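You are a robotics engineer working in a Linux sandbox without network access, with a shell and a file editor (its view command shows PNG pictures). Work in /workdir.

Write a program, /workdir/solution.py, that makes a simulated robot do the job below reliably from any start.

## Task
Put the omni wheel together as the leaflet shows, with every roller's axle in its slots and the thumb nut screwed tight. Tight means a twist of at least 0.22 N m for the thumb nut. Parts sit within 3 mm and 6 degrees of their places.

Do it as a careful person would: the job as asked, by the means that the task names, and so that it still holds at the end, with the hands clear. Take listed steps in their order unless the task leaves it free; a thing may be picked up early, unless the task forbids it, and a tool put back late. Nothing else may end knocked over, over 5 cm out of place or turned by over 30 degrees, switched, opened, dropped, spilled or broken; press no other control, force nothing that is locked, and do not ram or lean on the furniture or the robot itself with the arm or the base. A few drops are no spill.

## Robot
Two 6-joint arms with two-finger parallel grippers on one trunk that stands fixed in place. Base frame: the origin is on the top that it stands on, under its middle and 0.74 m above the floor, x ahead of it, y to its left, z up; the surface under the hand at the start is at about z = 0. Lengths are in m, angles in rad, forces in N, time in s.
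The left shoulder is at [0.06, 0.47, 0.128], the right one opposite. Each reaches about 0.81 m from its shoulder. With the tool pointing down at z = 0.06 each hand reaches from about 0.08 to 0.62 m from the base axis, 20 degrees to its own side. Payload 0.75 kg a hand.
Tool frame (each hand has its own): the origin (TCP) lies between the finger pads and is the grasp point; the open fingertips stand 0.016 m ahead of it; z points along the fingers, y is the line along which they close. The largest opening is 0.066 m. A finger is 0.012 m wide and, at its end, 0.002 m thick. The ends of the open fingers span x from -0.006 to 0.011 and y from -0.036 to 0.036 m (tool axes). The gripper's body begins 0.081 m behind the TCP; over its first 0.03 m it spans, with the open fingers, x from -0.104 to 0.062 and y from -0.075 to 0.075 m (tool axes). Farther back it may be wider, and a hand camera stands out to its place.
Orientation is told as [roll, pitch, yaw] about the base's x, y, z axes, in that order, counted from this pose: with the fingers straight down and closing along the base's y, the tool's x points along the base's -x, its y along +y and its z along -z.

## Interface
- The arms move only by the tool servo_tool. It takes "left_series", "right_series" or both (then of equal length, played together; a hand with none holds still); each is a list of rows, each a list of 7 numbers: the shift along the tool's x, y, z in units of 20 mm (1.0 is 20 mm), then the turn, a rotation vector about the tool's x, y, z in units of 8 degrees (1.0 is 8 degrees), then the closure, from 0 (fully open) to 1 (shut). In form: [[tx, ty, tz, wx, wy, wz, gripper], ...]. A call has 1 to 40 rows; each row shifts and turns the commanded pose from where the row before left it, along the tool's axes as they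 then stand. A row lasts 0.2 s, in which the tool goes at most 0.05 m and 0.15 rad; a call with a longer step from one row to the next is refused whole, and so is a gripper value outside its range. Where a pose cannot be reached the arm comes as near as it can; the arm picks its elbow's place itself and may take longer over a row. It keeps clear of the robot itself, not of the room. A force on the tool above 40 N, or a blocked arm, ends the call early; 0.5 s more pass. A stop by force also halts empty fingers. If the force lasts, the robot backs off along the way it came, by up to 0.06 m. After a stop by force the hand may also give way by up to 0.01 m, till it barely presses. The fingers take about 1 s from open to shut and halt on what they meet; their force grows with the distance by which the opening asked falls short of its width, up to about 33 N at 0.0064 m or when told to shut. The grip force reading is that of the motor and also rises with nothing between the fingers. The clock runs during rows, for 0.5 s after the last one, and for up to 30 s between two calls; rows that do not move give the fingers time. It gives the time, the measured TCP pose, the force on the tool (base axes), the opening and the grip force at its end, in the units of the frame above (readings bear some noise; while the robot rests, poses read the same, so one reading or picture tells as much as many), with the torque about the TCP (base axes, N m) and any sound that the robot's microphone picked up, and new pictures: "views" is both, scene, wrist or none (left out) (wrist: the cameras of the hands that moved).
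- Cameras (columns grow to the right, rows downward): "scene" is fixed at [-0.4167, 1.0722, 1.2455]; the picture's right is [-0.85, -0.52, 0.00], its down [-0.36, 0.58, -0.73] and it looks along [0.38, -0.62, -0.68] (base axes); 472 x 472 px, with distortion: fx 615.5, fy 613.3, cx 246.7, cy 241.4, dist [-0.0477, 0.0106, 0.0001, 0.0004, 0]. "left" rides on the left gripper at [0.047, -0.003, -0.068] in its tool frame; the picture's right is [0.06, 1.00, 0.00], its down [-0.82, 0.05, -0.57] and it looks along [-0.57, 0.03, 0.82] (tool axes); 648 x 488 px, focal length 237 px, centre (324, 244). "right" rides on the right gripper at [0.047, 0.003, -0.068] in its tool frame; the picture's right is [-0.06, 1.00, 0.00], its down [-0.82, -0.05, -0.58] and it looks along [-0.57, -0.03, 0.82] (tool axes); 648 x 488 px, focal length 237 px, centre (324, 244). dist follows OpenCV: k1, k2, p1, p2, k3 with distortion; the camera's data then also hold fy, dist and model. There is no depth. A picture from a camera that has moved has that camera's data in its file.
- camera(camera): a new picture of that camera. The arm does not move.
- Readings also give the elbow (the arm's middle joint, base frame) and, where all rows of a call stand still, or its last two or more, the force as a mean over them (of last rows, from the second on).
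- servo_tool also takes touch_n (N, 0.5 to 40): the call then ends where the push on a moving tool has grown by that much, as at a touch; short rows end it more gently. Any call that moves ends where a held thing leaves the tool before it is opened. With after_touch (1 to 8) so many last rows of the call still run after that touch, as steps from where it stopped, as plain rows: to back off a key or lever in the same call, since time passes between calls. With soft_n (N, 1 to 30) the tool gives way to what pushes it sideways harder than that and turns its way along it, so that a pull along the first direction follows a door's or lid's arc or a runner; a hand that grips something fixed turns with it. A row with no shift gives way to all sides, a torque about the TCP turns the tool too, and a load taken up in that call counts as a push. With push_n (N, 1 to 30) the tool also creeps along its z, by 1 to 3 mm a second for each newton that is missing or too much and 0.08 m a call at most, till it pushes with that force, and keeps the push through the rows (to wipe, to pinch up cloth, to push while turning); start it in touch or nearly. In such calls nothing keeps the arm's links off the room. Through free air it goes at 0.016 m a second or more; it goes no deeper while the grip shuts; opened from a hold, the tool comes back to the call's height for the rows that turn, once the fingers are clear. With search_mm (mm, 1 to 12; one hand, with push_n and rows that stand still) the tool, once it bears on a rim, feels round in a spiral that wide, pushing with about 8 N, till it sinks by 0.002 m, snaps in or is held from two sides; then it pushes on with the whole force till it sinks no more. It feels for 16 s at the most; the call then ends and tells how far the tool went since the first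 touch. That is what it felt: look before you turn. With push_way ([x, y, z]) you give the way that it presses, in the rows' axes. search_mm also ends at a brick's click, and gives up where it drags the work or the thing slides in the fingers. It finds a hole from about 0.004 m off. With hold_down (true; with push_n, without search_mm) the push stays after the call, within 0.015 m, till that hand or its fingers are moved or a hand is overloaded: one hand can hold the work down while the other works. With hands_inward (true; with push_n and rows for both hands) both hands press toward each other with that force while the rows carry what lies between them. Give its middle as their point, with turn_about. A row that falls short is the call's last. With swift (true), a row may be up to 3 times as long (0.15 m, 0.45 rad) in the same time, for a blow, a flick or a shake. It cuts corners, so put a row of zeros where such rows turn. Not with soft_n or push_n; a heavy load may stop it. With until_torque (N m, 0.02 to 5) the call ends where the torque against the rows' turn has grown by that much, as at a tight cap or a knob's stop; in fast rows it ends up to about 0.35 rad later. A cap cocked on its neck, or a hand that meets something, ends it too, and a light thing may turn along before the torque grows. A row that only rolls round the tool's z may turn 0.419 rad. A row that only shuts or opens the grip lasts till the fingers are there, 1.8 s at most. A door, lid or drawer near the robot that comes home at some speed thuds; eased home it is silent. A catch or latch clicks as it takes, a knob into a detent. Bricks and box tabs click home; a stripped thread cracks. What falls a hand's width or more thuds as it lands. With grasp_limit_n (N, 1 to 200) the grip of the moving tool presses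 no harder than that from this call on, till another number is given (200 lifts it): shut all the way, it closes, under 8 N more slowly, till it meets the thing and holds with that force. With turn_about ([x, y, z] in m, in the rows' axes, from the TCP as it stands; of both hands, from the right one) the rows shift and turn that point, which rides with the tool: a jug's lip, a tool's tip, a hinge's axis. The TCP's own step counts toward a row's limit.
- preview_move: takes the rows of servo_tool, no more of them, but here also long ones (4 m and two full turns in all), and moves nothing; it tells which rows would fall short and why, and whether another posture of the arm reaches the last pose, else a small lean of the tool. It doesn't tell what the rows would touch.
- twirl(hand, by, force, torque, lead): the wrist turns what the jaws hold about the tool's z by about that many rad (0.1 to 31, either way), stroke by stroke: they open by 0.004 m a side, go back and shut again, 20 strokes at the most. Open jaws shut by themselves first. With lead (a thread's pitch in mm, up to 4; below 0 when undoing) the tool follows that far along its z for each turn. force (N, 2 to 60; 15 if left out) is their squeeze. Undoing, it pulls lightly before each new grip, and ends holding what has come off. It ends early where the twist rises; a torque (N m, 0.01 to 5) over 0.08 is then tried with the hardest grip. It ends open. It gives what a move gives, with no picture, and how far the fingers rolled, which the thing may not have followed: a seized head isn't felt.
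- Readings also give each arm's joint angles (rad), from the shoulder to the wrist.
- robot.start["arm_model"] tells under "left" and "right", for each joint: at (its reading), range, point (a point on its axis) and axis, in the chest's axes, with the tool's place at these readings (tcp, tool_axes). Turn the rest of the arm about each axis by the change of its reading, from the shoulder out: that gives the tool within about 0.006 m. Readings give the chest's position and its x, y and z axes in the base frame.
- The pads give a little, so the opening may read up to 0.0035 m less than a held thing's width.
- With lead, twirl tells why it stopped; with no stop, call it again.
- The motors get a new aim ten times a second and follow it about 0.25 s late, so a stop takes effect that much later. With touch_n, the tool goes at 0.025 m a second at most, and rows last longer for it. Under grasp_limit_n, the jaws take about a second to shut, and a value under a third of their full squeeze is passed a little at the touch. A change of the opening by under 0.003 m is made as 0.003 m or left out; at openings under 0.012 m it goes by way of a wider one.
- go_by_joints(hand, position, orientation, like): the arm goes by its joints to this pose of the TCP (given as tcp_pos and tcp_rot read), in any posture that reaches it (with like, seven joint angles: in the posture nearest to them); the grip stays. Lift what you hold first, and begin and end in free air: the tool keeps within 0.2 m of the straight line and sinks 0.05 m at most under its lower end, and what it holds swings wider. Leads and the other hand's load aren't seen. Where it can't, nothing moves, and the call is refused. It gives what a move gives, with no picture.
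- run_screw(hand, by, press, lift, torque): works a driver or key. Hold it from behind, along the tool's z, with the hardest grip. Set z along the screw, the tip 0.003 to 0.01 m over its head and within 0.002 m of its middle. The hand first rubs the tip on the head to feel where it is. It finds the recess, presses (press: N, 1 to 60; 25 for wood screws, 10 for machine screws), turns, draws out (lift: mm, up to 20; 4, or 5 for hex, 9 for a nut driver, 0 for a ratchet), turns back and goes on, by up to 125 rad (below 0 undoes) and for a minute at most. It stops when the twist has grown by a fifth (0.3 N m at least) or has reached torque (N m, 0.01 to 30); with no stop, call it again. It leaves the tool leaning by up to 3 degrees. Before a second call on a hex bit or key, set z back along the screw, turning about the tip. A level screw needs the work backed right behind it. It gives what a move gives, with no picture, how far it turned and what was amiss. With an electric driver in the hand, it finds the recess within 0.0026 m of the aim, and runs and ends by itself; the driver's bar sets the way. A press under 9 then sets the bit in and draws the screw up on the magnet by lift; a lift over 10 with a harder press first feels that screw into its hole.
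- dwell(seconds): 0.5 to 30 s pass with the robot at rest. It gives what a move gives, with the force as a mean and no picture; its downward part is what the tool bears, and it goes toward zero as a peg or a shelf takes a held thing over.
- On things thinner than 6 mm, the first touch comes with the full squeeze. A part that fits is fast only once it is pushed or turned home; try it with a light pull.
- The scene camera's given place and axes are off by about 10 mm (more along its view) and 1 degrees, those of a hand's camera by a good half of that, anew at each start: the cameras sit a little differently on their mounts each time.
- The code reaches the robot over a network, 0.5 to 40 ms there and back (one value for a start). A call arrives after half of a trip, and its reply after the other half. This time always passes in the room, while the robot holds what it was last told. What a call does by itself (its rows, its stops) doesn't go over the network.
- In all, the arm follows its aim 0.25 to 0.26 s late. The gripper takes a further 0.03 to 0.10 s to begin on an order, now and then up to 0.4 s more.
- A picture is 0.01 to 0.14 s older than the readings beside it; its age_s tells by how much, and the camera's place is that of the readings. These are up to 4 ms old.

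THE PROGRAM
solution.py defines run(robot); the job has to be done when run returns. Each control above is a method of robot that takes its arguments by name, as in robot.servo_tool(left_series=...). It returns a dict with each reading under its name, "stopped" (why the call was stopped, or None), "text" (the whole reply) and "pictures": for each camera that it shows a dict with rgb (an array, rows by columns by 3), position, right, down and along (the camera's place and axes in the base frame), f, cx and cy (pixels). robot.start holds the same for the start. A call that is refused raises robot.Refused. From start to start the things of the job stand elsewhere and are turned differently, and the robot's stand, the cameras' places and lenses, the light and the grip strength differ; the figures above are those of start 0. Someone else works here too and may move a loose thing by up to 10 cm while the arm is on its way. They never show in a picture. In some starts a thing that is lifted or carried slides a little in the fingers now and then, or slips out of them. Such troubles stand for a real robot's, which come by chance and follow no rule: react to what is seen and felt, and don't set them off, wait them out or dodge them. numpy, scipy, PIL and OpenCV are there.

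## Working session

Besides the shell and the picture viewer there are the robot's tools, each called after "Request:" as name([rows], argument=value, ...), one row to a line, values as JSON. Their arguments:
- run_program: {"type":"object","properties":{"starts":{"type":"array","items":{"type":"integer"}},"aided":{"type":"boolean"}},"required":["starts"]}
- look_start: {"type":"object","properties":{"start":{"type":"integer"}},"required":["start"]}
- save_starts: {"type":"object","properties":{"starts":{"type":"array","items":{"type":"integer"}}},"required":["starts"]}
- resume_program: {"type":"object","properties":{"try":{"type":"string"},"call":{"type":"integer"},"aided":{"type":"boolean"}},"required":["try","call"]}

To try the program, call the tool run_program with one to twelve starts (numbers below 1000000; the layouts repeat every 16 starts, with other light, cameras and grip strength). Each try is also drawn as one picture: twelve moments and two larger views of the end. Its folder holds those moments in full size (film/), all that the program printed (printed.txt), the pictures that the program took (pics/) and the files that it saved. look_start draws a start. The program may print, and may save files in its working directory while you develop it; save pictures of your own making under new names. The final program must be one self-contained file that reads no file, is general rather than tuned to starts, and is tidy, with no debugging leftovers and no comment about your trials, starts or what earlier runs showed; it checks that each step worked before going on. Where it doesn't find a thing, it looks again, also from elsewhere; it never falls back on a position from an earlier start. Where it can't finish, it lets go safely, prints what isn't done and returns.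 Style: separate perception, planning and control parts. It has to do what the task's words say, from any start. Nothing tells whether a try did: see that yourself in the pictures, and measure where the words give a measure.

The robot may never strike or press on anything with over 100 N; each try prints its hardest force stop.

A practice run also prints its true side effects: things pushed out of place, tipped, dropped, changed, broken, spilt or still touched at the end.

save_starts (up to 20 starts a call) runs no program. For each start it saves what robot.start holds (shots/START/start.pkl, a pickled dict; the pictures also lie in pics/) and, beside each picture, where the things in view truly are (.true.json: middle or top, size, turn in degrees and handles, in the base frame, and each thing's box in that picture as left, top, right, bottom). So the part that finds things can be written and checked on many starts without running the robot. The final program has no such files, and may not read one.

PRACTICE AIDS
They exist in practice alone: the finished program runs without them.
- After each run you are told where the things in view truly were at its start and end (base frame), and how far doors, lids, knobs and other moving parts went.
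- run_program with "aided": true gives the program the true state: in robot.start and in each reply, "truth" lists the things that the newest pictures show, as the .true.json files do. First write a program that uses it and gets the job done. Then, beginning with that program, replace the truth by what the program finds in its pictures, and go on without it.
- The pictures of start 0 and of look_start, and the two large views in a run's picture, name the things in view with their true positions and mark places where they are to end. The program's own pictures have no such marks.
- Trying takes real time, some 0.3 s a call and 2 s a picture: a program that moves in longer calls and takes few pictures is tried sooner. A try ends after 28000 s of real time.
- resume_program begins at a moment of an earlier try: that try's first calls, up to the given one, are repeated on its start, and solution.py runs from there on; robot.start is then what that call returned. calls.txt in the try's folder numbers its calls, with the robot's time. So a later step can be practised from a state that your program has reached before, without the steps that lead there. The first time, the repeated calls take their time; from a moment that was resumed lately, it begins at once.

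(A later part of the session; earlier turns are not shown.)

```bash
cd /workdir; cat src/e_planning.py src/f_control.py
```

```text
# ======================================================================================
# Planning
# ======================================================================================

PAD_MIDDLE = 2.0                   # where the finger pads lie along the tool's x
HOPELESS = 20.0                    # stands for the cost of what no arm can do
RELAY = 1.2                        # the cost of handing a part over by way of the table
STRETCHED = 0.72                   # with its elbow straighter than this an arm is clumsy
MIDDLE = shift(265.0, 0.0)         # both arms work well around here
OPENINGS = {"roller": 40.0, "hub": 40.0, "blue": 52.0, "black": 64.0, "nut": 56.0}
HEADROOM = {"roller": 40.0, "hub": 45.0, "blue": 80.0, "black": 55.0, "nut": 32.0}
STROKE, SHORT_STROKE = 270 * DEG, 90 * DEG      # of the wrist on the nut: alone, and beside the other hand
BODY_BOXES = np.array([[(-25, -75, -106), (25, 75, -79)],            # opposite corners of: the rail
                       [(20, -12, -96), (62, 12, -72)],              # the camera
                       [(-106, -26, -145), (-24, 26, -94)],          # the box across from it
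                       [(-42, -42, -235), (42, 42, -106)]], float)   # the wrist
BODY = np.array([point for box in BODY_BOXES
                 for point in product(*(np.linspace(low, high, 2 + int((high - low) / 45)) for low, high in box.T))])
FINGER = np.array([(x, y, z) for z, y, span in (
    (16, 1.4, (-2.5, 7.6)), (2, 7.7, (-7.5, 10.4)), (-12, 14, (-12.5, 13)),
    (-25, 19.8, (-17.2, 15.7)), (-40, 29, (-23, 24)), (-58, 36, (-32, 26))) for x in np.linspace(*span, 3)])
OUTLINES = {"roller": prism(polygon(BARREL, 6), -AXLE_HALF, AXLE_HALF), "nut": prism(polygon(NUT_RADIUS, 6), 0, 14),
            **{name: np.vstack([prism(polygon(radius, 12), 0, 20) for radius in (RIM, 44, 22)]) for name in STARS}}


def grips(name):
    """Tool poses, in a part's own axes, in which it can be held, and how much each is disliked."""
    if name == "roller":
        tilts = np.array([0, -14, 14, -28, 28]) * DEG
        return inverse(LYING) @ turn(1, tilts) @ TOOL_DOWN @ shift(-PAD_MIDDLE, 0, -8), 1.2 * tilts ** 2
    spins = [15 * DEG] if name == "nut" else np.arange(4) * STEP / 4
    spins, tilts = np.array(list(product(spins, np.array([0, -10, 10, -20, 20]) * DEG))).T
    grasp = turn(2, spins) @ turn(1, tilts) @ TOOL_DOWN @ shift(-PAD_MIDDLE * (name != "nut"), 0, -FINGER_TIP)
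    grasp[:, 2, 3] += {"hub": 44.0, "blue": BLUE_TOP, "black": BLACK_TOP, "nut": 2.5}[name] + 2 + 5 * np.abs(tilts)
    return grasp, 6 * tilts ** 2


def like_poses(name, pose, fitted):
    """Poses of a part that look the same as this one (a site, for a roller), and how much each is disliked."""
    if name != "roller":
        count = 12 if name == "nut" else 5
        return pose @ turn(2, np.arange(count) * 2 * np.pi / count), np.zeros(count)
    leans = np.array([12, 20, 28] if fitted else [0, -9, 9, -18, 18]) * DEG
    leaning = pose @ turn(0, leans)
    return np.concatenate([leaning, leaning @ turn(2, np.pi)]) @ LYING, np.tile(0.8 * leans ** 2, 2)


def brace_approach(tools):
    return shift(z=8) @ tools @ shift(z=-35)


def gap_to(points, pillars):
    """Least distance of each set of points (... x n x 3) from the pillars."""
    level = np.hypot(points[..., :1] - pillars[:, 0], points[..., 1:2] - pillars[:, 1]) - pillars[:, 2]
    return np.maximum(level, points[..., 2:] - pillars[:, 3]).min((-1, -2), initial=500.0)


def gap_between(tools, others):
    """Least distance between the bodies of hands in these poses."""
    def one_way(pose):
        points = carry(pose, BODY)[..., None, :]
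        outside = np.maximum(np.maximum(BODY_BOXES[:, 0] - points, points - BODY_BOXES[:, 1]), 0)
        return np.linalg.norm(outside, axis=-1).min((-1, -2))

    return np.minimum(one_way(inverse(others) @ tools), one_way(inverse(tools) @ others))


@dataclass
class Transfer:
    """One arm's way to carry a part: its pose where it lies, where it goes, and the tool's pose on it."""
    name: str
    side: str
    source: np.ndarray
    target: np.ndarray
    grip: np.ndarray
    cost: float


class Planner:
    """Plans in the world as it is now, or as it would be with the wheel elsewhere."""

    def __init__(self, world, eyes, wheel=None):
        self.world, self.eyes = world, eyes
        self.wheel = world.wheel if wheel is None else wheel
        self.pillars = world.pillars(self.wheel)

    # ---- room

    def gap_to_leaflet(self, points):
        faces = SHAPES["leaflet"].faces
        return (carry(inverse(self.world.leaflet), points) @ faces[:, :3].T + faces[:, 3]).max(-1).min(-1)

    def body_room(self, tools):
        points = carry(tools, BODY)
        return np.minimum.reduce([gap_to(points, self.pillars + [0, 0, 8, 0]),
                                  self.gap_to_leaflet(points), points[..., 2].min(-1)])

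    def finger_room(self, tools, opening, pillars, load=None):
        held = [carry(load.pose, OUTLINES[load.name])] if load else []
        points = carry(tools, np.vstack([*on_both_fingers(FINGER, opening), *held]))
        return np.minimum(gap_to(points, pillars), self.gap_to_leaflet(points))

    def free_spots(self, name):
        """Places on the table, well apart, where a part has room; the best first."""
        pillars = self.world.pillars(None) if name == "hub" else self.pillars
        spots = np.array(list(product(np.arange(110, 420, 10.0), np.arange(-300, 301, 10.0), [0.0])))
        room = np.minimum(gap_to(spots[:, None], pillars), self.gap_to_leaflet(spots[:, None]) - 50)
        room -= RIM if name in STARS else 25
        chosen = []
        for k in np.argsort(np.linalg.norm(spots - MIDDLE[:3, 3], axis=1) - 3 * np.minimum(room, 25)):
            if room[k] > 10 and len(chosen) < 30 and all(np.linalg.norm(spots[k] - other) > 28 for other in chosen):
                chosen.append(spots[k])
        return [shift(*spot[:2], BARREL * (name == "roller")) for spot in chosen]

    # ---- grasps

    def posture_cost(self, side, joints):
        """How awkward an arm is at these joint angles: near a limit, stretched out, or grazing the mast."""
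        slack, joints = joint_slack(joints), np.nan_to_num(joints)
        elbow, wrist, _ = (pose[..., :3, 3] for pose in link_poses(self.eyes[side].shoulder, joints))
        room = gap_to(np.linspace(elbow, wrist, 6, axis=-2), np.array(MAST)) - 35
        return 1.5 * np.exp(-slack / 0.25) + 3 * np.exp((STRETCHED - joints[..., 2]) / 0.13) + 3 * np.exp(-room / 12)

    def distrust(self, side, tools, place):
        """A cost for tool poses like those with which something went wrong at this place."""
        cost = np.zeros(tools.shape[:-2])
        for other, tool in self.world.shunned:
            if other == side and apart(tool, place) < 25:
                cost += 0.4 + 1.5 * ((tools[..., :3, :3] * tool[:3, :3]).sum((-1, -2)) > 1 + 2 * np.cos(10 * DEG))
        return cost

    def strain(self, side, tools, name, place):
        """How awkward these tool poses are for working on a part at a place; infinite if they won't do."""
        pillars = self.world.pillars(self.wheel, holders=name != "roller")
        pillars = pillars[np.hypot(*(pillars[:, :2] - place[:2, 3]).T) > pillars[:, 2] - 2]
        joints = self.eyes[side].joints(np.array([tools, shift(z=HEADROOM[name]) @ tools]))
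        able = ((joint_slack(joints) > 0.03) & (joints[..., 2] > STRETCHED)).all(0)
        cost = np.full(able.shape, np.inf)
        floor = HOLDER_BOARD * (name == "roller" and place[2, 3] > HOLDER_SEAT - 3)
        if able.any():
            body = self.body_room(np.array([tools[able], tools[able] @ shift(z=-40)])).min(0)
            fingers = self.finger_room(tools[able], OPENINGS[name], pillars)
            tips = carry(tools[able], np.vstack(on_both_fingers(FINGER[:3], OPENINGS[name])))[..., 2].min(-1) - floor
            awkward = self.posture_cost(side, joints[:, able]).max(0) + 3 * np.exp(-body / 12)
            awkward += np.exp(-fingers / 3) / 2 + np.exp(-tips / 1.5) / 2
            cost[able] = np.where((body > 5) & (fingers > 0) & (tips > 0.5), awkward, np.inf)
        return cost + self.distrust(side, tools, place)

    def awkwardness(self, side, tools, load=None):
        """The cost of holding the hand in these poses; with a load, that has to keep off everything too."""
        room = self.body_room(tools)
        if load:
            room = np.minimum(room, self.finger_room(tools, OPENINGS[load.name], self.pillars, load))
        return self.posture_cost(side, self.eyes[side].joints(tools)) + 3 * np.exp(-room / 12)

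    def beside(self, side, tool, load):
        """A pose near the given one above the wheel from which the camera sees the wheel past a plate in the hand."""
        swing, aside = np.array(list(product(np.arange(-90, 91, 15) * DEG, (-160, 160)))).T
        tools = self.wheel @ turn(2, swing) @ inverse(self.wheel) @ tool @ np.array([shift(y=y) for y in aside])
        return tools[(self.awkwardness(side, tools, load) + swing ** 2).argmin()]

    def options(self, side, name, pose, fitted=False, grip=None):
        """Like poses of a part, and for each grip (rows) and pose: the cost of working there, the wrist's roll."""
        poses, dislike = like_poses(name, pose, fitted)
        tools = poses[None] @ (GRIPS[name][0] if grip is None else grip[None])[:, None]
        cost = self.strain(side, tools, name, pose) + dislike
        if fitted and name == "nut":
            cost[1:] = np.inf
        return poses, cost, np.nan_to_num(self.eyes[side].joints(tools)[..., 5])

    def ends(self, name, pose, fitted=False):
        return {side: self.options(side, name, pose, fitted) for side in SIDES}

    @staticmethod
    def join(name, source, target):
        """The least awkward transfer between two ends."""
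        ways, (choices, dislike) = [], GRIPS[name]
        for side in SIDES:
            (sources, picking, roll_from), (targets, placing, roll_to) = source[side], target[side]
            cost = (picking[:, :, None] + placing[:, None] + dislike[:, None, None]
                    + 0.03 * np.abs(roll_from[:, :, None] - roll_to[:, None]))
            grip, first, second = np.unravel_index(cost.argmin(), cost.shape)
            ways.append(Transfer(name, side, sources[first], targets[second], choices[grip], min(cost.min(), HOPELESS)))
        return min(ways, key=lambda way: way.cost)

    def fitting(self, name):
        """The transfer of a plate or the nut onto the wheel."""
        return self.join(name, self.ends(name, self.world.pose(name)), self.ends(name, self.wheel @ ON_HUB[name], True))

    def roller_shares(self):
        """Shares out the loose rollers among the empty pockets: (star, pocket, transfer) for each."""
        pockets = [(name, k) for name, filled in self.world.filled.items() for k in range(5) if k not in filled]
        if not pockets or not self.world.rollers:
            return []
        sources = [self.ends("roller", site) for site in self.world.rollers]
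        targets = [self.ends("roller", self.wheel @ ON_HUB[name] @ seat(name, k), True) for name, k in pockets]
        ways = [[self.join("roller", source, target) for target in targets] for source in sources]
        costs = np.array([[way.cost for way in row] for row in ways])
        costs = np.where([name == self.world.top for name, _ in pockets], 1.2 * costs, costs + 2 * HOPELESS)
        return [(*pockets[p], ways[r][p]) for r, p in zip(*linear_sum_assignment(costs))]

    def relay(self, name, source, target, most):
        """The transfer to a free spot from which a part can go on to its target, if both cost less than the most."""
        first, last, best = self.ends(name, source), self.ends(name, target, True), None
        for spot in (self.ends(name, pose) for pose in self.free_spots(name)):
            way = self.join(name, first, spot)
            if (cost := way.cost + self.join(name, spot, last).cost) < most:
                best, most = way, cost
        return best

    def rescue(self, name):
        """The transfer of a fallen part to a free spot."""
        source = self.ends(name, self.world.pose(name))
        ways = (self.join(name, source, self.ends(name, spot)) for spot in self.free_spots(name))
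        return min(ways, key=lambda way: way.cost)

    def outlook(self):
        """How awkward the rest of the job is."""
        total = sum(way.cost * (1 + 0.5 * (name == self.world.top)) for name, _, way in self.roller_shares())
        for name in ("blue", "black", "nut"):
            if name not in self.world.stack:
                placing = min(cost.min() for _, cost, _ in self.ends(name, self.wheel @ ON_HUB[name], True).values())
                direct = self.fitting(name).cost if self.world.knows(name) else HOPELESS
                total += min(direct, RELAY + 0.6 + placing) * (3 if name == "nut" else 1)
        return total

    def better_stand(self, gain):
        """The transfer of the wheel to where the rest of the job is easier by the given gain, or None."""
        if self.world.top != "hub":
            return None
        stands = [shift(*spot[:2, 3]) @ turn(2, heading(self.wheel[:, 0]) + k * STEP / 4)
                  for spot in self.free_spots("hub")[:8] + [self.wheel] for k in range(4)]
        here, least, best = self.ends("hub", self.wheel), self.outlook() - gain, None
        for stand in stands:
            there = Planner(self.world, self.eyes, stand)
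            way = self.join("hub", here, there.ends("hub", stand))
            turned = way.target @ inverse(way.source) @ self.wheel
            if way.cost < HOPELESS and (cost := Planner(self.world, self.eyes, turned).outlook()) < least:
                least, best = cost, way
        return best

    def destination(self, side, joints, load, pose, fitted=False):
        """Of the poses like the given one, that to which this arm best takes what it holds, and its cost."""
        poses, cost, roll = self.options(side, load.name, pose, fitted, inverse(load.pose))
        cost = cost[0] + 0.03 * np.abs(roll[0] - joints[5])
        return poses[cost.argmin()], min(cost.min(), HOPELESS)

    def turner(self):
        """The side that best turns the nut on the stud."""
        ends = self.ends("nut", self.wheel @ ON_HUB["nut"], True)
        return min(SIDES, key=lambda side: ends[side][1].min())

    def brace(self, side, turner):
        """A pose in which one hand presses on the black plate, and the wrist roll at which the other,
        the turner, can start short strokes on the nut beside it; None if there is none."""
        heads = self.wheel @ ON_HUB["black"] @ turn(2, (np.arange(5) + 0.5) * STEP) @ shift(54, 0, BLACK_TOP)
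        swing, lean, roll = np.array(list(product(range(-45, 46, 15), (50, 55, 60), (-90, -30, 0, 30, 90)))).T * DEG
        manners = turn(2, swing) @ turn(1, lean) @ TOOL_DOWN @ shift(2, 0, -FINGER_TIP) @ turn(2, roll)
        tools = (heads[:, None] @ manners).reshape(-1, 4, 4)
        both = np.array([tools, brace_approach(tools)])
        slack, room = joint_slack(self.eyes[side].joints(both)).min(0), self.body_room(both).min(0)
        cost = self.awkwardness(side, both).max(0) + np.tile(0.3 * swing ** 2 + 4 * (lean - lean.min()), 5)
        able = [k for k in np.argsort(cost)[:80] if slack[k] > 0.03 and room[k] > 5]
        joints = np.tile(self.eyes[turner].joints(self.wheel @ ON_HUB["nut"] @ GRIPS["nut"][0][0]), (21, 1))
        joints[:, 5] = np.arange(-150, 151, 15) * DEG
        turners, width = self.eyes[turner].tool(joints), int(round(SHORT_STROKE / (15 * DEG))) + 3
        choices = []
        for k in able:
            gaps = np.minimum(gap_between(tools[k], turners), self.body_room(turners))
            for first in range(len(joints) - width + 1):
                if (gap := gaps[first:first + width].min()) > 8:
                    choices.append((cost[k] + 4 * np.exp(-gap / 15), k, joints[first + 1, 5]))
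        if not choices:
            return None
        note("brace", np.round(min(choices), 2))
        _, k, start = min(choices)
        return tools[k], start

    # ---- ways

    def line(self, side, tools):
        """Joint angles along straight lines through these tool poses, or None if they leave the arm's reach."""
        way = [tools[0]]
        for start, end in zip(tools, tools[1:]):
            swing = Rotation.from_matrix(start[:3, :3].T @ end[:3, :3]).as_rotvec()
            step = end[:3, 3] - start[:3, 3]
            for share in np.linspace(0, 1, 2 + int(np.linalg.norm(step) / 15 + np.linalg.norm(swing) / 0.15))[1:]:
                way.append(shift(*share * step) @ start @ twisted(np.r_[share * swing, 0, 0, 0]))
        joints = self.eyes[side].joints(np.array(way))
        return joints if joint_slack(joints).min() > -0.06 else None

    def rise(self, side, joints, level):
        """Joint angles up to a level, straight up or, near the end of the reach, drawing back."""
        tool = self.eyes[side].tool(joints)
        height = max(level - tool[2, 3], 0)
        back = unit(self.eyes[side].shoulder - tool[:3, 3]) * [1, 1, 0]
        ways = (self.line(side, [tool, shift(*height * (UP + share * back)) @ tool]) for share in (0, 0.5, 1))
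        return min((way for way in ways if way is not None), key=lambda way: max(STRETCHED + 0.15 - way[-1, 2], 0),
                   default=None)

    def crossings(self, side, first, last):
        """Ways between two postures up in the air: direct, bent along x, and pushed away from the mast."""
        eye = self.eyes[side]
        for bend, radius in product((0, -70, 70, -150), (0, 190)):
            tools = eye.tool(np.array([first, (first + last) / 2, last]))
            tools[1, :3, 3] += bend, 0, 0.2 * abs(bend)
            outward = tools[:, :2, 3]
            push = np.maximum(radius - np.linalg.norm(outward, axis=1, keepdims=True), 0)
            tools[:, :2, 3] += unit(outward) * push
            stops = np.vstack([first, eye.joints(tools), last])
            if joint_slack(stops).min() > -0.06 and (push.any() or not radius):
                yield np.vstack([np.linspace(start, end, 1 + int(np.abs(end - start).max() / 0.04), endpoint=False)
                                 for start, end in zip(stops, stops[1:])])

    def route(self, side, joints, goal, opening, load=None):
        """Joint angles along a way to a tool pose that keeps off everything, or None."""
        eye, best, least = self.eyes[side], None, np.inf
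        if joint_slack(eye.joints(goal)) < -0.03:
            return None
        for level in (0, 100, 120, 140, 165, 190, 250):
            up, down = self.rise(side, joints, level), self.rise(side, eye.joints(goal), level)
            if up is None or down is None:
                continue
            for crossing in self.crossings(side, up[-1], down[-1]):
                path = np.vstack([up[:-1], crossing, down[::-1]])
                tools = eye.tool(path)
                room = np.minimum(self.body_room(tools), self.finger_room(tools, opening, self.pillars, load))
                gone = np.r_[0, np.cumsum(np.linalg.norm(np.diff(tools[:, :2, 3], axis=0), axis=1))]
                wanted = np.minimum(25, np.minimum(room[0] + gone / 2, room[-1] + (gone[-1] - gone) / 2))
                cost = np.linalg.norm(np.diff(tools[:, :3, 3], axis=0), axis=1).sum() + 60 * np.max(wanted - room)
                cost += 500 * max(STRETCHED + 0.1 - path[:, 2].min(), 0)
                if cost < least and np.all(room > np.minimum(wanted - 6, 6)):
                    best, least = path, cost
        return best


GRIPS = {name: grips(name) for name in OPENINGS}
# ======================================================================================
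# Control
# ======================================================================================

FULL_OPENING = 66.0
MIRROR = {"left": np.array([-1, 1, 1, -1, 1, -1]), "right": np.ones(6)}


def tool_jacobian(shoulder, joints):
    """Twist of the tool for each joint's turn (6 x 6)."""
    nudged = tool_pose(shoulder, joints + 1e-5 * np.eye(6))
    return twist_between(tool_pose(shoulder, joints), nudged).T / 1e-5


def joint_sag(joints):
    """How far the command must lie from a joint to bear its load."""
    return (gravity_load(joints) * [0, -2.7, -3.3, -10, -3, 0] + [0, 0, 7.1, 0, 0, 0]) / 1000


def joint_drag(joints):
    """How far the command must lead a moving joint to overcome its friction."""
    return (np.abs(gravity_load(joints)) * [0, 1.8, 1.3, 3, 0, 0] + [2.0, 6.0, 1.3, 1.9, 3.0, 3.0]) / 1000


class Arm:
    """One arm with its gripper, driven in terms of the joint angles that it reads."""

    def __init__(self, robot, side):
        self.robot, self.side = robot, side
        start = robot.start
        self.shoulder = 1000 * (np.array(start["arm_model"][side]["point"][1]) + start["chest position"])
        self.closure = 0.0
        self.read(start)
        self.aim = self.joints

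    def read(self, reply):
        """Takes the joint angles that agree best with both the joint and the tool readings."""
        side = self.side
        joints = np.delete(reply[side + "_joint angles"], 2) * MIRROR[side]
        axes = Rotation.from_euler("xyz", reply[side + "_tcp_rot"]).as_matrix()
        told = pose_of(axes, 1000 * np.array(reply[side + "_tcp_pos"])) @ TOOL_DOWN
        weight = 1 / np.array([8e-4] * 3 + [0.13] * 3)
        rows = tool_jacobian(self.shoulder, joints) * weight[:, None]
        miss = twist_between(tool_pose(self.shoulder, joints), told) * weight
        self.joints = joints + np.linalg.solve(rows.T @ rows + np.eye(6) / 5e-4 ** 2, rows.T @ miss)
        self.opening = 1000 * reply[side + "_gripper_width"]
        self.reply = reply

    def anchor(self):
        """Gives the servo an absolute command for where the arm stands, so that its aim is known."""
        self.aim = self.joints + joint_sag(self.joints)
        tool = tool_pose(self.shoulder, self.aim)
        angles = Rotation.from_matrix((tool @ TOOL_DOWN)[:3, :3]).as_euler("xyz")
        try:
            self.read(self.robot.go_by_joints(hand=self.side, position=(tool[:3, 3] / 1000).tolist(),
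                                              orientation=angles.tolist()))
        except self.robot.Refused:
            self.aim = self.joints

    def send(self, rows, **options):
        try:
            self.read(self.robot.servo_tool(**{self.side + "_series": rows}, **options))
        except self.robot.Refused as refusal:
            raise Setback(f"the {self.side} arm refused: {refusal}") from None

    def rows(self, aims):
        tools = tool_pose(self.shoulder, np.vstack([self.aim, aims]))
        steps = twist_between(tools[:-1], tools[1:])
        return np.c_[steps[:, 3:] / 20, steps[:, :3] / (8 * DEG), np.full(len(steps), self.closure)].tolist()

    def play(self, aims, **options):
        """Commands these joint angles, one a row. Returns why the robot stopped, or None."""
        for first in range(0, len(aims), 40):
            part = aims[first:first + 40]
            self.send(self.rows(part), **options)
            self.aim = part[-1]
            complaints = (line for line in self.reply["text"].splitlines() if "out of reach" in line or "short" in line)
            stop = self.reply["stopped"] or next(complaints, None)
            if stop:
                self.anchor()
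                return stop
        return None

    def follow(self, path, speed=150.0, **options):
        """Eases along a path of joint angles that starts at the present ones, leading the friction."""
        tools = tool_pose(self.shoulder, path)
        steps = twist_between(tools[:-1], tools[1:])
        rows = np.maximum(np.linalg.norm(steps[:, 3:], axis=1) / (0.2 * speed),
                          np.linalg.norm(steps[:, :3], axis=1) / 0.11) + 1e-9
        clock = np.r_[0, np.cumsum(rows)]
        count = int(np.ceil(clock[-1] * 1.15)) + 4
        pace = np.minimum(np.minimum(np.arange(count), np.arange(count)[::-1]) + 1, max(4, count // 8))
        times = np.r_[0, np.cumsum(pace) / pace.sum()] * clock[-1]
        way = np.stack([np.interp(times, clock, joint) for joint in path.T], 1)
        lead = np.clip(np.diff(way, axis=0) / (np.diff(times) / clock[-1])[:, None] / 0.003, -1, 1)
        aims = way[1:] + joint_sag(way[1:]) + joint_drag(way[1:]) * lead
        rest = aims[-1] - 0.6 * joint_drag(path[-1]) * lead[-1]
        return self.play(np.vstack([aims, aims[-1], aims[-1], rest]), **options)

    def settle(self, goal, gauge, tries=8):
        """Nudges waist, shoulder and elbow until each row of the gauge, applied to the tool's miss, is within 1."""
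        rows = gauge @ tool_jacobian(self.shoulder, goal)[3:]
        big, drag, sag, stuck = rows[:, :3], joint_drag(goal), joint_sag(goal), np.zeros(6)
        for _ in range(tries):
            miss = rows @ (goal - self.joints)
            if np.abs(miss).max() < 1:
                break
            step = np.r_[np.linalg.solve(big.T @ big + np.eye(3) / 0.004 ** 2, big.T @ miss), 0, 0, 0]
            way = np.sign(step) * (np.abs(rows * step).max(0) > 0.35)
            lead, before = self.aim - self.joints - sag, self.joints
            pushing = np.maximum(way * lead, 0.7 * drag) + np.maximum(np.abs(step), 0.0006) * (0.9 + 0.5 * stuck)
            lead = np.where(way != 0, way * np.minimum(pushing, 2 * drag + 0.004 + np.abs(step)),
                            np.clip(lead, -0.4 * drag, 0.4 * drag))
            if self.play(np.tile(self.joints + sag + lead, (2, 1))):
                return False
            stuck = (stuck + 1) * (way != 0) * (way * (self.joints - before) < 0.2 * np.abs(step))
        return bool(np.abs(rows @ (goal - self.joints)).max() < 1)

    def roll(self, angle, pace=0.3, **options):
        """Rolls the wrist alone, by at most the pace in each row. Returns the torque that then opposes it."""
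        count = int(np.ceil(abs(angle) / pace)) or 1
        still = [0] * 6 + [self.closure]
        self.send([[0] * 5 + [angle / count / (8 * DEG), self.closure]] * count + [still] * 2, **options)
        self.aim = self.aim + [0, 0, 0, 0, 0, angle]
        if stop := self.reply["stopped"]:
            note("roll stop", stop)
            self.anchor()
            if "until_torque" not in options:
                raise Setback(f"the {self.side} wrist was stopped: {stop}")
        return -np.sign(angle) * tool_pose(self.shoulder, self.joints)[:3, 2] @ self.reply[self.side + "_ft_torque"]

    def press(self, force, way):
        """Presses along a direction of the tool's axes, and keeps pressing until the arm is next moved."""
        self.send([[0] * 6 + [self.closure]] * 15, push_n=force, push_way=way.tolist(), hold_down=True)

    def ease(self, **options):
        """Brings the command so close to where the arm stands that it urges no joint on."""
        rest, drag = self.joints + joint_sag(self.joints), 0.3 * joint_drag(self.joints)
        self.play((rest + np.clip(self.aim - rest, -drag, drag))[None], **options)

    def grip(self, opening):
        self.closure = float(np.clip(1 - opening / FULL_OPENING, 0, 1))
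        self.play(np.tile(self.aim, (2, 1)))

    def picture(self):
        self.ease(views="wrist")
        return self.reply["pictures"][self.side]
```

```bash
cd /workdir; sed -n 1,340p src/g_task.py
```

```text
class Hand:
    """An arm with its camera and what it holds, driven in terms of the fingers' true pose."""

    def __init__(self, robot, side):
        self.side, self.arm = side, Arm(robot, side)
        self.eye = Eye(self.arm, robot.start["pictures"][side])
        self.load = None
        self.parked = False
        self.arm.anchor()

    @property
    def tool(self):
        return self.eye.tool(self.arm.joints)

    @property
    def held(self):
        return self.tool @ self.load.pose

    def look(self, past_load=False):
        picture = self.arm.picture()
        blocked = [carry(self.load.pose, OUTLINES[self.load.name])] if past_load and self.load else []
        return View(picture, self.arm.joints, self.arm.opening, self.eye, blocked)

    def follow(self, path, speed):
        if path is None:
            raise Setback(f"the {self.side} arm has no way there")
        self.parked = False
        stop = self.arm.follow(path, speed)
        if stop:
            raise Setback(f"the {self.side} arm was stopped: {stop}")

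    def settle(self, tool, axes, tolerances, tries=8):
        """Brings the fingers to a pose, within a tolerance along each of the given axes."""
        gauge = (axes[:3, :3].T @ tool[:3, :3]) / np.array(tolerances, float)[:, None]
        return self.arm.settle(self.eye.joints(tool), gauge, tries)

    def holds(self, name):
        return WIDTHS[name][0] - 5 < self.arm.opening < WIDTHS[name][1] + 1.5


# ======================================================================================
# The job
# ======================================================================================

WIDTHS = {"roller": (27, 28), "hub": (15.5, 16), "blue": (30, 30), "black": (42, 42), "nut": (32.8, 34)}
LAST_GAP = 1.0                     # this much of the nut's way is left for when the wheel is steadied
LIGHT_PUSH, STEADYING_FORCE = 3.0, 12.0      # N
ENOUGH_TWIST, AIMED_TWIST = 0.26, 0.31       # N m; the task asks for 0.22
HOVER, ENTERED = 20.0, 9.5         # above its place, a plate is still clear of rollers and boss, or already on them
SAFE_LEVEL = 120.0                 # a hand up here, with a roller in it, clears all that stands on the table
MOST_SETBACKS, MOST_PER_GRIP = 16, 2
REST = (280, 440, 280, 6, 0)       # x, y, z, pitch and yaw (degrees) of the left hand; the right one mirrors it
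LOOKOUTS = (((320, 150, 245, 30, 50), (260, 225, 245, 30, 15), (260, 235, 260, 20, -40), REST),
            ((380, 205, 255, -20, 0), (185, 335, 230, 30, 50), (345, 270, 230, 35, 95), REST))


def lookout(side, x, y, z, pitch, yaw):
    sign = 1 if side == "left" else -1
    return shift(x, sign * y, z) @ turn(2, sign * yaw * DEG) @ turn(1, pitch * DEG) @ TOOL_DOWN


class Assembly:
    def __init__(self, robot):
        self.robot = robot
        self.hands = {side: Hand(robot, side) for side in SIDES}
        self.eyes = {side: hand.eye for side, hand in self.hands.items()}
        self.world = World(list(self.eyes.values()))
        self.setbacks = 0
        self.surveyed = False
        self.attempt = None         # the side and tool pose of the step in progress

    @property
    def planner(self):
        return Planner(self.world, self.eyes)

    # ---- moving

    def route_to(self, hand, tool):
        if self.world.leaflet is None:
            path = np.linspace(hand.arm.joints, hand.eye.joints(tool), 12)
        else:
            path = self.planner.route(hand.side, hand.arm.joints, tool, hand.arm.opening, hand.load)
        hand.follow(path, 160.0)

    def park(self, hand):
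        if not hand.parked:
            self.route_to(hand, lookout(hand.side, *REST))
            hand.parked = True

    def other(self, hand):
        return next(other for other in self.hands.values() if other is not hand)

    def travel(self, hand, tool):
        self.park(self.other(hand))
        self.route_to(hand, tool)

    def slide(self, hand, *tools, speed=50.0):
        hand.follow(self.planner.line(hand.side, [hand.tool, *tools]), speed)

    # ---- looking

    def look_round(self, lookouts):
        views = []
        for hand in sorted(self.hands.values(), key=lambda hand: abs(hand.tool[1, 3])):
            if not hand.load:
                hand.arm.grip(FULL_OPENING)
            own = []
            for place in lookouts:
                self.route_to(hand, lookout(hand.side, *place))
                own.append(hand.look(past_load=True))
            hand.parked = True
            if self.world.leaflet is None:
                hand.eye.mount = find_mount(own)
                hand.eye.table_tint = find_table_tint(own)
            views += own
        return views

    def survey(self):
        """Looks for everything, and again from elsewhere if something is missing."""
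        world, views = self.world, []
        in_hand = [hand.load.name for hand in self.hands.values() if hand.load]
        for lookouts in LOOKOUTS:
            views += self.look_round(lookouts)
            missing = world.survey(views, in_hand)
            note("survey", missing, world.doubted)
            if not missing:
                break
        for name in ON_HUB:
            if name in missing and name not in world.stack[1:]:
                world.locate_fallen(views, name)
        note("fallen parts", world.fallen)
        self.surveyed = True

    def sight(self, hand, name, pose):
        """Where a picture shows a part that should have this pose on the table."""
        world, view = self.world, hand.look()
        if name in world.fallen:
            believed = world.pose(name)
            seen, _ = world.sight_fallen(view, name, tumbled(believed, 12, 6, (0, -6, 6)))
        elif name == "roller":
            believed = site_of(pose)
            seen = world.sight_roller(view, believed, world.wheel_parts(world.wheel))
        elif name == "nut":
            believed = pose
            seen = world.sight_nut(view, pose, least=0.55)
        else:
            star = world.top if name == "hub" else name
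            believed = world.pose(star)
            seen = world.sight_star(view, star, stray=12.0)
        if seen is None:
            raise Setback(f"the {name} is not where it was")
        return seen @ inverse(believed) @ pose

    def check_load(self, hand, view):
        pose = self.world.sight_load(view, hand.load) if hand.holds(hand.load.name) else None
        if pose is None:
            raise Setback(f"the {hand.load.name} is not properly in the hand")
        note("slid", twist_between(inverse(hand.load.pose), inverse(pose)))
        hand.load.pose = pose

    def sight_wheel(self, hand, view, stray=8.0):
        pose = self.world.sight_star(view, self.world.top, hand.load, stray)
        if pose is None:
            raise Setback("the wheel is not where it was")
        return pose

    # ---- taking and leaving

    def approach(self, way):
        """Brings the open fingers over a part. Returns the hand and the part's pose as seen from there."""
        hand, name = self.hands[way.side], way.name
        self.attempt = way.side, way.source @ way.grip
        in_pocket = name == "roller" and apart(way.source, self.world.wheel) < RIM
        hand.arm.closure = 1 - (WIDTHS[name][1] + 9 if in_pocket else OPENINGS[name]) / FULL_OPENING
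        self.travel(hand, way.source @ way.grip @ shift(z=-32))
        return hand, self.sight(hand, name, way.source)

    def pick(self, way):
        (hand, source), name = self.approach(way), way.name
        goal = hand.eye.coaxial(source @ way.grip) if name == "nut" else source @ way.grip
        self.slide(hand, goal @ shift(z=-16), goal, speed=35.0)
        hand.settle(goal, goal, (1.0, 0.8, 1.0), tries=5)
        note("pick", name, twist_between(goal, hand.tool))
        if np.abs(twist_between(goal, hand.tool)[3:]).max() > 3:
            raise Setback(f"the fingers do not get down to the {name}")
        hand.arm.grip(0.0)
        if not hand.holds(name):
            raise Setback(f"the fingers have missed the {name}")
        held = inverse(hand.tool) @ source
        hand.load = Load(name, shift(y=-held[1, 3]) @ held if name == "roller" else held)
        self.world.take(name, source)
        lift = STUD_TOP + 12 - source[2, 3] if name in self.world.fallen else min(HEADROOM[name], 40)
        self.slide(hand, shift(z=max(lift, 20)) @ hand.tool)
        return hand

    def release(self, hand, back=30.0):
        """Opens the fingers a little and draws them back."""
        name = hand.load.name
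        hand.arm.ease()
        hand.arm.grip(WIDTHS[name][1] + 9)
        hand.load = None
        self.slide(hand, hand.tool @ shift(z=-back), speed=40.0)

    def put_down(self, hand, pose):
        name = hand.load.name
        self.attempt = hand.side, pose @ inverse(hand.load.pose)
        self.travel(hand, shift(z=25) @ pose @ inverse(hand.load.pose))
        if name != "hub" and (seen := self.world.sight_load(hand.look(), hand.load)) is not None:
            hand.load.pose = seen
        goal = pose @ inverse(hand.load.pose)
        self.slide(hand, shift(z=-1) @ goal, speed=30.0)
        hand.settle(shift(z=-1) @ goal, pose, (5, 5, 1.5), tries=3)
        lying = shift(*(hand.held[:2, 3] - pose[:2, 3])) @ pose
        self.release(hand)
        self.world.lay(name, lying)
        self.sight(hand, name, lying)

    def rescue(self, name):
        """Lays a fallen part flat on the table, unless it has slid into its place."""
        way = self.planner.rescue(name)
        if way.cost >= HOPELESS:
            raise Setback(f"no arm can take up the fallen {name}")
        hand, pose = self.approach(way)
        note("rescue", name, way.side, way.cost, pose[:3, 3], slant(pose) / DEG)
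        if self.world.is_in_place(name, pose):
            self.world.add(name, pose)
            self.sight_wheel(hand, hand.look())
        else:
            self.put_down(self.pick(way), way.target)
            self.surveyed = False

    # ---- rollers

    def check_pocket(self, hand, pocket):
        """Finds out from close by whether a pocket's roller is seated, lies loose on the wheel, or is not there."""
        world, top, view = self.world, self.world.top, hand.look()
        star = self.sight_wheel(hand, view)
        site, cover = star @ seat(top, pocket), world.wheel_parts(world.hub_under(star), but=(top, pocket))
        seen = world.sight_roller(view, site, cover, stray=8.0, swings=(0, -6, 6, -15, 15))
        miss = None if seen is None else inverse(site) @ seen
        note("seated", None if seen is None else twist_between(site, seen))
        world.doubted.discard(pocket)
        if miss is None or miss[2, 3] > 1.2 or abs(miss[1, 3]) > 2.5 or np.abs(miss[1:3, 0]).max() > 5 * DEG:
            world.filled[top].discard(pocket)
            if seen is not None:
                world.rollers.append(seen)
            elif len(world.rollers) < world.empty_pockets():
                raise Setback("a roller is not in its pocket")

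    def inspect(self, pocket):
        site = self.world.pose(self.world.top) @ seat(self.world.top, pocket)
        ends = self.planner.ends("roller", site, True)
        side = min(SIDES, key=lambda side: ends[side][1].min())
        poses, cost, _ = ends[side]
        grip, manner = np.unravel_index(cost.argmin(), cost.shape)
        self.attempt = side, poses[manner] @ GRIPS["roller"][0][grip]
        self.travel(self.hands[side], self.attempt[1] @ shift(z=-45))
        self.check_pocket(self.hands[side], pocket)

    def seat_roller(self, hand, pocket, target):
        """Dips the roller's one end into the pocket, moves that end up to the wall, then lowers the other."""
        world, top = self.world, self.world.top
        site = world.pose(top) @ seat(top, pocket)
        manner = inverse(site) @ target

        def tool(along, up, dip):
            dipped = shift(sense * along, 0, up) @ turn(1, -sense * dip * DEG)
            return site @ dipped @ manner @ inverse(hand.load.pose)

        def offset():
            return (inverse(site) @ hand.held)[:3, 3]

        dips = site @ shift(z=27) @ turn(1, np.array([-8, 8]) * DEG) @ manner @ inverse(hand.load.pose)
        sense = (1, -1)[self.planner.awkwardness(hand.side, dips).argmin()]
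        way_up = self.planner.rise(hand.side, hand.eye.joints(tool(0, 27, 8)), SAFE_LEVEL)
        if way_up is not None:
            self.travel(hand, hand.eye.tool(way_up[-1]))
            site = self.sight_wheel(hand, hand.look(), stray=12.0) @ seat(top, pocket)
        self.travel(hand, tool(0, 27, 8))
        for _ in range(4):
            view = hand.look()
            self.check_load(hand, view)
            site = self.sight_wheel(hand, view) @ seat(top, pocket)
            world.touched(top)
            self.slide(hand, tool(0, 21, 8), tool(0, 13, 8), speed=20.0)
            note("A0", offset())
            hand.settle(tool(0, 13, 8), site, (0.8, 0.6, 0.7))
            watch(self, hand, "A", site, pocket)
            self.slide(hand, tool(-2.0, 13, 8), speed=10.0)
            note("B0", offset())
            hand.settle(tool(-2.0, 13, 8), site, (0.7, 0.7, 1.0), tries=4)
            watch(self, hand, "B", site, pocket)
            self.slide(hand, tool(-1.5, 9, 6.5), tool(-0.6, 5, 2), tool(-0.3, -0.5, 0), speed=12.0)
            note("D0", offset())
            hand.settle(tool(-0.3, -0.5, 0), site, (3, 3, 1.5), tries=3)
            watch(self, hand, "D", site, pocket)
            if offset()[2] < 2.5:
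                break
            self.slide(hand, tool(0, 25, 8), speed=25.0)
        else:
            raise Setback("a roller does not go into its pocket")
        world.filled[top].add(pocket)
        world.doubted.add(pocket)
        self.release(hand, back=40.0)
        self.check_pocket(hand, pocket)

    # ---- plates

    def mount_plate(self, hand, target):
        """Threads a plate over the stud and the post, and lowers it over the rollers."""
        world, name = self.world, hand.load.name
        manner = inverse(world.wheel) @ target
        clear = STUD_TOP + 12 - target[2, 3]

        def tool(up, spin=0.0):
            return shift(z=up) @ world.wheel @ manner @ turn(2, spin * DEG) @ inverse(hand.load.pose)

        def offset():
            return twist_between(world.wheel @ manner, hand.held)

        self.travel(hand, self.planner.beside(hand.side, tool(clear), hand.load))
        view = hand.look()
        self.check_load(hand, view)
        self.sight_wheel(hand, view)
        self.travel(hand, tool(clear))
        self.check_load(hand, hand.look())
        entry = POST_TOP + 3 - target[2, 3]
        for up in (clear - 8, entry, entry - 12, HOVER) if name == "blue" else (clear - 8, HOVER):
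            self.slide(hand, tool(up), speed=15.0)
            note("plate0", up, offset())
            if offset()[5] > up + 7:
                break
            hand.settle(tool(up), target, (0.8, 0.8, 3), tries=4)
            note("plate", up, offset())
        else:
            for _ in range(3):
                self.slide(hand, tool(13), speed=10.0)
                note("plate entry0", offset())
```

```bash
cd /workdir; sed -n 341,650p src/g_task.py
```

```text
                if offset()[5] > ENTERED:
                    hand.settle(tool(12.5), target, (0.6, 0.6, 1.2), tries=5)
                note("plate entry", offset())
                self.slide(hand, tool(4), speed=10.0)
                note("plate down", offset())
                if offset()[5] < ENTERED:
                    self.slide(hand, tool(-0.5), speed=10.0)
                    hand.settle(tool(-0.5), target, (3, 3, 1.5), tries=5)
                    break
            self.check_load(hand, hand.look())
        note("plate end", offset())
        for spin in (1.5, -1.5, 3, -3):
            if not 2.5 < offset()[5] < 14:
                break
            self.slide(hand, tool(offset()[5] - 4, spin), speed=3.0)
            self.slide(hand, tool(-0.5, spin), speed=10.0)
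            note("wiggle", spin, offset())
        if offset()[5] > 2.5:
            self.slide(hand, shift(z=clear - offset()[5]) @ hand.tool, speed=20.0)
            world.touched(world.top)
            if hand.load.setbacks:
                world.doubted |= world.filled[world.top]
            raise Setback(f"the {name} plate does not go down")
        world.add(name, world.wheel @ ON_HUB[name])
        self.release(hand, back=50.0)
        self.sight_wheel(hand, hand.look())

    # ---- the nut

    def sight_nut_over_stud(self, hand):
        """The hub's pose as seen past the nut in the hand, which has to sit true for turning."""
        view = hand.look()
        self.check_load(hand, view)
        held = hand.eye.coaxial(np.eye(4)) @ hand.load.pose
        note("nut in hand", hand.load.pose[:3, 3], slant(hand.held) / DEG)
        if slant(TOOL_DOWN @ held) > 6 * DEG or np.linalg.norm(held[:2, 3]) > 2.5:
            hand.load.setbacks = MOST_PER_GRIP
            raise Setback("the nut sits askew in the fingers")
        return self.world.hub_under(self.sight_wheel(hand, view))

    def start_nut(self, hand, target):
        """Sets the nut on the stud, aiming a little aside if it stays on the tip, and gives it its first stroke."""
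        world, tip = self.world, STUD_TOP - POST_TOP
        manner = inverse(world.wheel) @ target
        manner = manner @ turn(2, hand.eye.joints(target @ inverse(hand.load.pose))[5] + STROKE / 2)

        def tool(up, aside=(0, 0)):
            return shift(*aside, up) @ wheel @ manner @ inverse(hand.load.pose)

        def below(up):
            return hand.held[2, 3] < (wheel @ manner)[2, 3] + up and apart(hand.held, wheel) < 6

        wheel = world.wheel
        self.travel(hand, tool(tip + 8))
        for aside in [(0, 0), *polygon(0.8, 3)]:
            wheel = self.sight_nut_over_stud(hand)
            world.touched(world.top)
            self.slide(hand, tool(tip + 2, aside), speed=10.0)
            hand.settle(tool(tip + 2, aside), wheel, (0.5, 0.5, 1))
            note("over", (inverse(wheel @ manner) @ hand.held)[:3, 3])
            for _ in range(3):
                if not below(tip - 1.3):
                    hand.settle(tool(tip - 2.5, aside), wheel, (0.4, 0.4, 0.8), tries=1)
                    note("down", (inverse(wheel @ manner) @ hand.held)[:3, 3])
            if below(tip - 1.3):
                hand.arm.roll(STROKE, 0.2, push_n=LIGHT_PUSH)
                note("stroke", (inverse(wheel @ manner) @ hand.held)[:3, 3], *brief(hand.arm.reply, hand.side))
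                hand.arm.anchor()
                break
            self.slide(hand, tool(tip + 8), speed=15.0)
        if not below(THREAD_START + 3):
            raise Setback("the nut does not take the thread")
        self.leave_nut(hand)
        hand.load = None
        world.add("nut", target)

    def leave_nut(self, hand):
        hand.arm.anchor()
        hand.arm.grip(OPENINGS["nut"])
        self.world.touched(self.world.top)

    def sight_started_nut(self, hand):
        """The pose of the nut on the stud, and its gap from the black plate."""
        world, view = self.world, hand.look()
        wheel = world.hub_under(self.sight_wheel(hand, view))
        seen = world.sight_started_nut(view, wheel)
        if seen is None:
            world.stack.remove("nut")
            raise Setback("the nut is not on the stud")
        note("gap", seen[2, 3], heading(seen[:, 0]) / DEG, heading(wheel[:, 0]) / DEG, tr(hand.arm.reply))
        return wheel @ ON_HUB["nut"] @ shift(z=seen[2, 3]) @ turn(2, heading(seen[:, 0])), seen[2, 3]

    def grasp_nut(self, hand, nut, roll):
        """Grips the nut on the stud by its flats, with about the given wrist roll."""
        tools = like_poses("nut", nut, True)[0] @ GRIPS["nut"][0][0]
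        tool = hand.eye.coaxial(tools[np.abs(hand.eye.joints(tools)[:, 5] - roll).argmin()])
        if hand.tool[2, 3] > tool[2, 3] + 12:
            self.travel(hand, shift(z=10) @ tool)
        hand.arm.roll(hand.eye.joints(tool)[5] - hand.arm.joints[5])
        self.slide(hand, tool, speed=20.0)
        hand.settle(tool, tool, (0.6, 0.9, 0.9), tries=5)
        note("at nut", twist_between(tool, hand.tool))
        hand.arm.ease()
        hand.arm.grip(0.0)
        if not hand.holds("nut"):
            raise Setback("the fingers have missed the nut")

    def run_nut_down(self, hand):
        """Turns the nut in long strokes until it is about to meet the black plate. Returns its pose."""
        for _ in range(14):
            nut, gap = self.sight_started_nut(hand)
            if gap < LAST_GAP + 0.25:
                return nut
            angle = min(STROKE, (gap - LAST_GAP) / PITCH * 2 * np.pi)
            self.grasp_nut(hand, nut, -angle / 2)
            hand.arm.roll(angle, 0.3 if gap > 2.5 else 0.15, push_n=LIGHT_PUSH, until_torque=0.12)
            note("stroke", *brief(hand.arm.reply, hand.side))
            self.leave_nut(hand)
        raise Setback("the nut does not run down")

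    def steady_wheel(self, hand, tool):
        """Presses the shut fingers on the black plate."""
        world = self.world
        manner = inverse(world.wheel) @ tool
        hand.arm.closure = 1.0
        self.route_to(hand, brace_approach(tool))
        seen = world.sight_star(hand.look(), world.top, stray=12.0)
        if seen is not None and abs(heading((inverse(tool @ inverse(manner)) @ world.hub_under(seen))[:, 0])) < 8 * DEG:
            tool = world.hub_under(seen) @ manner
        self.slide(hand, shift(z=8) @ tool, shift(z=2) @ tool, speed=20.0)
        note("brace at", (hand.tool @ shift(z=16) - tool @ shift(z=16))[:3, 3])
        hand.arm.press(STEADYING_FORCE, -hand.tool[2, :3])
        note("braced", (hand.tool @ shift(z=16) - tool @ shift(z=16))[:3, 3], *brief(hand.arm.reply, hand.side))

    def twist_nut(self, hand, friction):
        """One short stroke in steps. Returns the greatest twist, as the mean of two readings in a row."""
        turned, twist, most, width = 0.0, 0.0, 0.0, hand.arm.opening
        while turned < SHORT_STROKE - 2 * DEG and most < AIMED_TWIST:
            step = min((12 if turned and twist < 0.16 else 5) * DEG, SHORT_STROKE - turned)
            before, twist = twist, hand.arm.roll(step, 3 * DEG) - friction
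            turned, most = turned + step, max(most, (before + twist) / 2)
            note("twist", turned / DEG, twist, hand.arm.opening, [t[2] for t in tr(hand.arm.reply)], brief(hand.arm.reply, hand.side)[-1])
            if twist < most - 0.12 or abs(hand.arm.opening - width) > 0.7:      # the pads ride up the corners
                break
        return most

    def tighten(self):
        """Runs the nut down, then tightens it while the other hand keeps the wheel from turning."""
        world = self.world
        hand = next((hand for hand in self.hands.values() if apart(hand.tool, world.wheel) < 20), None)
        if hand is None:
            hand = self.hands[self.planner.turner()]
            hand.arm.closure = 1 - OPENINGS["nut"] / FULL_OPENING
            tools = like_poses("nut", world.wheel @ ON_HUB["nut"], True)[0] @ GRIPS["nut"][0][0]
            self.travel(hand, shift(z=30) @ tools[np.abs(hand.eye.joints(tools)[:, 5]).argmin()])
        nut, helper = self.run_nut_down(hand), self.other(hand)
        plan = self.planner.brace(helper.side, hand.side)
        if plan is None:
            raise Setback("no hand can steady the wheel")
        brace, roll = plan
        friction = np.mean([hand.arm.roll(step * DEG, 3 * DEG) for step in (-12, 6, 6, 6, -6)])
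        note("friction", friction)
        self.grasp_nut(hand, nut, roll)
        try:
            self.steady_wheel(helper, brace)
            twist = 0.0
            for _ in range(9):
                self.leave_nut(hand)
                self.grasp_nut(hand, self.sight_started_nut(hand)[0], roll)
                before, twist = twist, self.twist_nut(hand, friction)
                if twist >= AIMED_TWIST or min(before, twist) >= ENOUGH_TWIST:
                    break
        finally:
            self.leave_nut(hand)
            helper.arm.anchor()
            self.slide(helper, shift(z=10) @ helper.tool, brace_approach(helper.tool))
            self.park(helper)
        if twist < ENOUGH_TWIST or self.sight_started_nut(hand)[1] > 2.0:
            raise Setback("the nut does not get tight")
        world.tight = True

    # ---- the order of work

    def next_transfer(self, name):
        """The next transfer, and whether it takes its part onto the wheel."""
        planner, world = self.planner, self.world
        if name == "roller":
            busy = [hand.side for hand in self.hands.values() if not hand.parked]
            shares = [(pocket, way) for star, pocket, way in planner.roller_shares() if star == world.top]
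            pocket, way = min(shares, key=lambda share: share[1].cost + (share[1].side not in busy))
            source, target = site_of(way.source), world.pose(world.top) @ seat(world.top, pocket)
        else:
            way, source, target = planner.fitting(name), world.pose(name), world.wheel @ ON_HUB[name]
        relay = planner.relay(name, source, target, way.cost - RELAY) if way.cost > 2 else None
        if relay is None and way.cost < HOPELESS:
            return way, True
        way = relay or planner.better_stand(1.0)
        if way is None:
            raise Setback(f"no arm can bring the {name} to the wheel")
        return way, False

    def deliver(self, hand, planned):
        world, planner, name = self.world, self.planner, hand.load.name
        if name == "roller":
            places = {k: world.pose(world.top) @ seat(world.top, k) for k in set(range(5)) - world.filled[world.top]}
        else:
            places = {None: world.wheel @ ON_HUB[name]}
        ends = {key: planner.destination(hand.side, hand.arm.joints, hand.load, place, True)
                for key, place in places.items()}
        key = min(ends, key=lambda key: ends[key][1] + 3 * (apart(places[key], planned) > 20))
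        target, cost = ends[key]
        self.attempt = hand.side, target @ inverse(hand.load.pose)
        if cost >= HOPELESS:
            self.set_aside(hand)
        elif name == "roller":
            self.seat_roller(hand, key, target)
        elif name == "nut":
            self.start_nut(hand, target)
        else:
            self.mount_plate(hand, target)

    def set_aside(self, hand):
        planner = self.planner
        ends = [planner.destination(hand.side, hand.arm.joints, hand.load, spot)
                for spot in planner.free_spots(hand.load.name)]
        self.put_down(hand, min(ends, key=lambda end: end[1])[0])

    def advance(self):
        """Does the next step of the job."""
        world, name = self.world, self.world.due()
        for hand in self.hands.values():
            if hand.load:
                wanted = hand.load.name == name and hand.load.setbacks < MOST_PER_GRIP
                if wanted and world.knows(world.top) and not world.doubted:
                    return self.deliver(hand, hand.held)
                return self.set_aside(hand)
        if world.fallen:
            return self.rescue(max(world.fallen, key=lambda name: world.pose(name)[2, 3]))
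        if not world.knows(world.top):
            raise Setback("the wheel is not to be seen")
        if world.doubted:
            return self.inspect(min(world.doubted))
        if name is None:
            return self.tighten()
        if not world.knows(name):
            raise Setback(f"the next part ({name}) is not to be seen")
        way, onto_wheel = self.next_transfer(name)
        note("next", way.name, way.side, way.cost, onto_wheel)
        hand = self.pick(way)
        return self.deliver(hand, way.target) if onto_wheel else self.put_down(hand, way.target)

    def stand_hub_well(self):
        """Moves the bare hub if the arms work much better at another place."""
        world = self.world
        busy = world.fallen or any(hand.load for hand in self.hands.values())
        if world.knows("hub") and not world.filled["hub"] and not busy:
            if way := self.planner.better_stand(5.0):
                note("stand", way.side, way.cost, way.source[:2, 3], way.target[:2, 3])
                self.put_down(self.pick(way), way.target)

    def back_off(self):
        """Frees the hands from whatever they were doing."""
        for hand in self.hands.values():
            if hand.load and not hand.holds(hand.load.name):
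                hand.load = None
            if hand.load:
                hand.load.setbacks += 1
            elif hand.arm.closure > 0.9:
                hand.arm.grip(min(hand.arm.opening + 10, FULL_OPENING))
            if hand.tool[2, 3] < SAFE_LEVEL:
                path = self.planner.line(hand.side, [hand.tool, hand.tool @ shift(z=-30)])
                hand.follow(self.planner.rise(hand.side, hand.arm.joints, SAFE_LEVEL) if path is None else path, 50.0)

    def work(self):
        """Works until the wheel is done or too much has gone wrong; after each setback it looks round anew."""
        while not self.world.tight and self.setbacks <= MOST_SETBACKS:
            self.attempt = None
            try:
                if not self.surveyed:
                    self.back_off()
                    self.survey()
                    self.stand_hub_well()
                self.advance()
            except Setback as setback:
                note("SETBACK", setback)
                print(f"Setback: {setback}")
                self.setbacks, self.surveyed = self.setbacks + 1, False
                self.world.shunned += [self.attempt] if self.attempt else []

    def withdraw(self):
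        """Puts down what the hands hold and takes them out of the way."""
        steps = [self.back_off] + [partial(self.set_aside, hand) for hand in self.hands.values() if hand.load]
        for step in steps + [partial(self.park, hand) for hand in self.hands.values()]:
            try:
                step()
            except Setback as setback:
                print(f"While withdrawing: {setback}")


def run(robot):
    job = Assembly(robot)
    try:
        job.work()
    finally:
        job.withdraw()
    left = job.world.left_to_do()
    print(f"Not done: {', '.join(left)}." if left else "The wheel is assembled and its nut is tight.")
```

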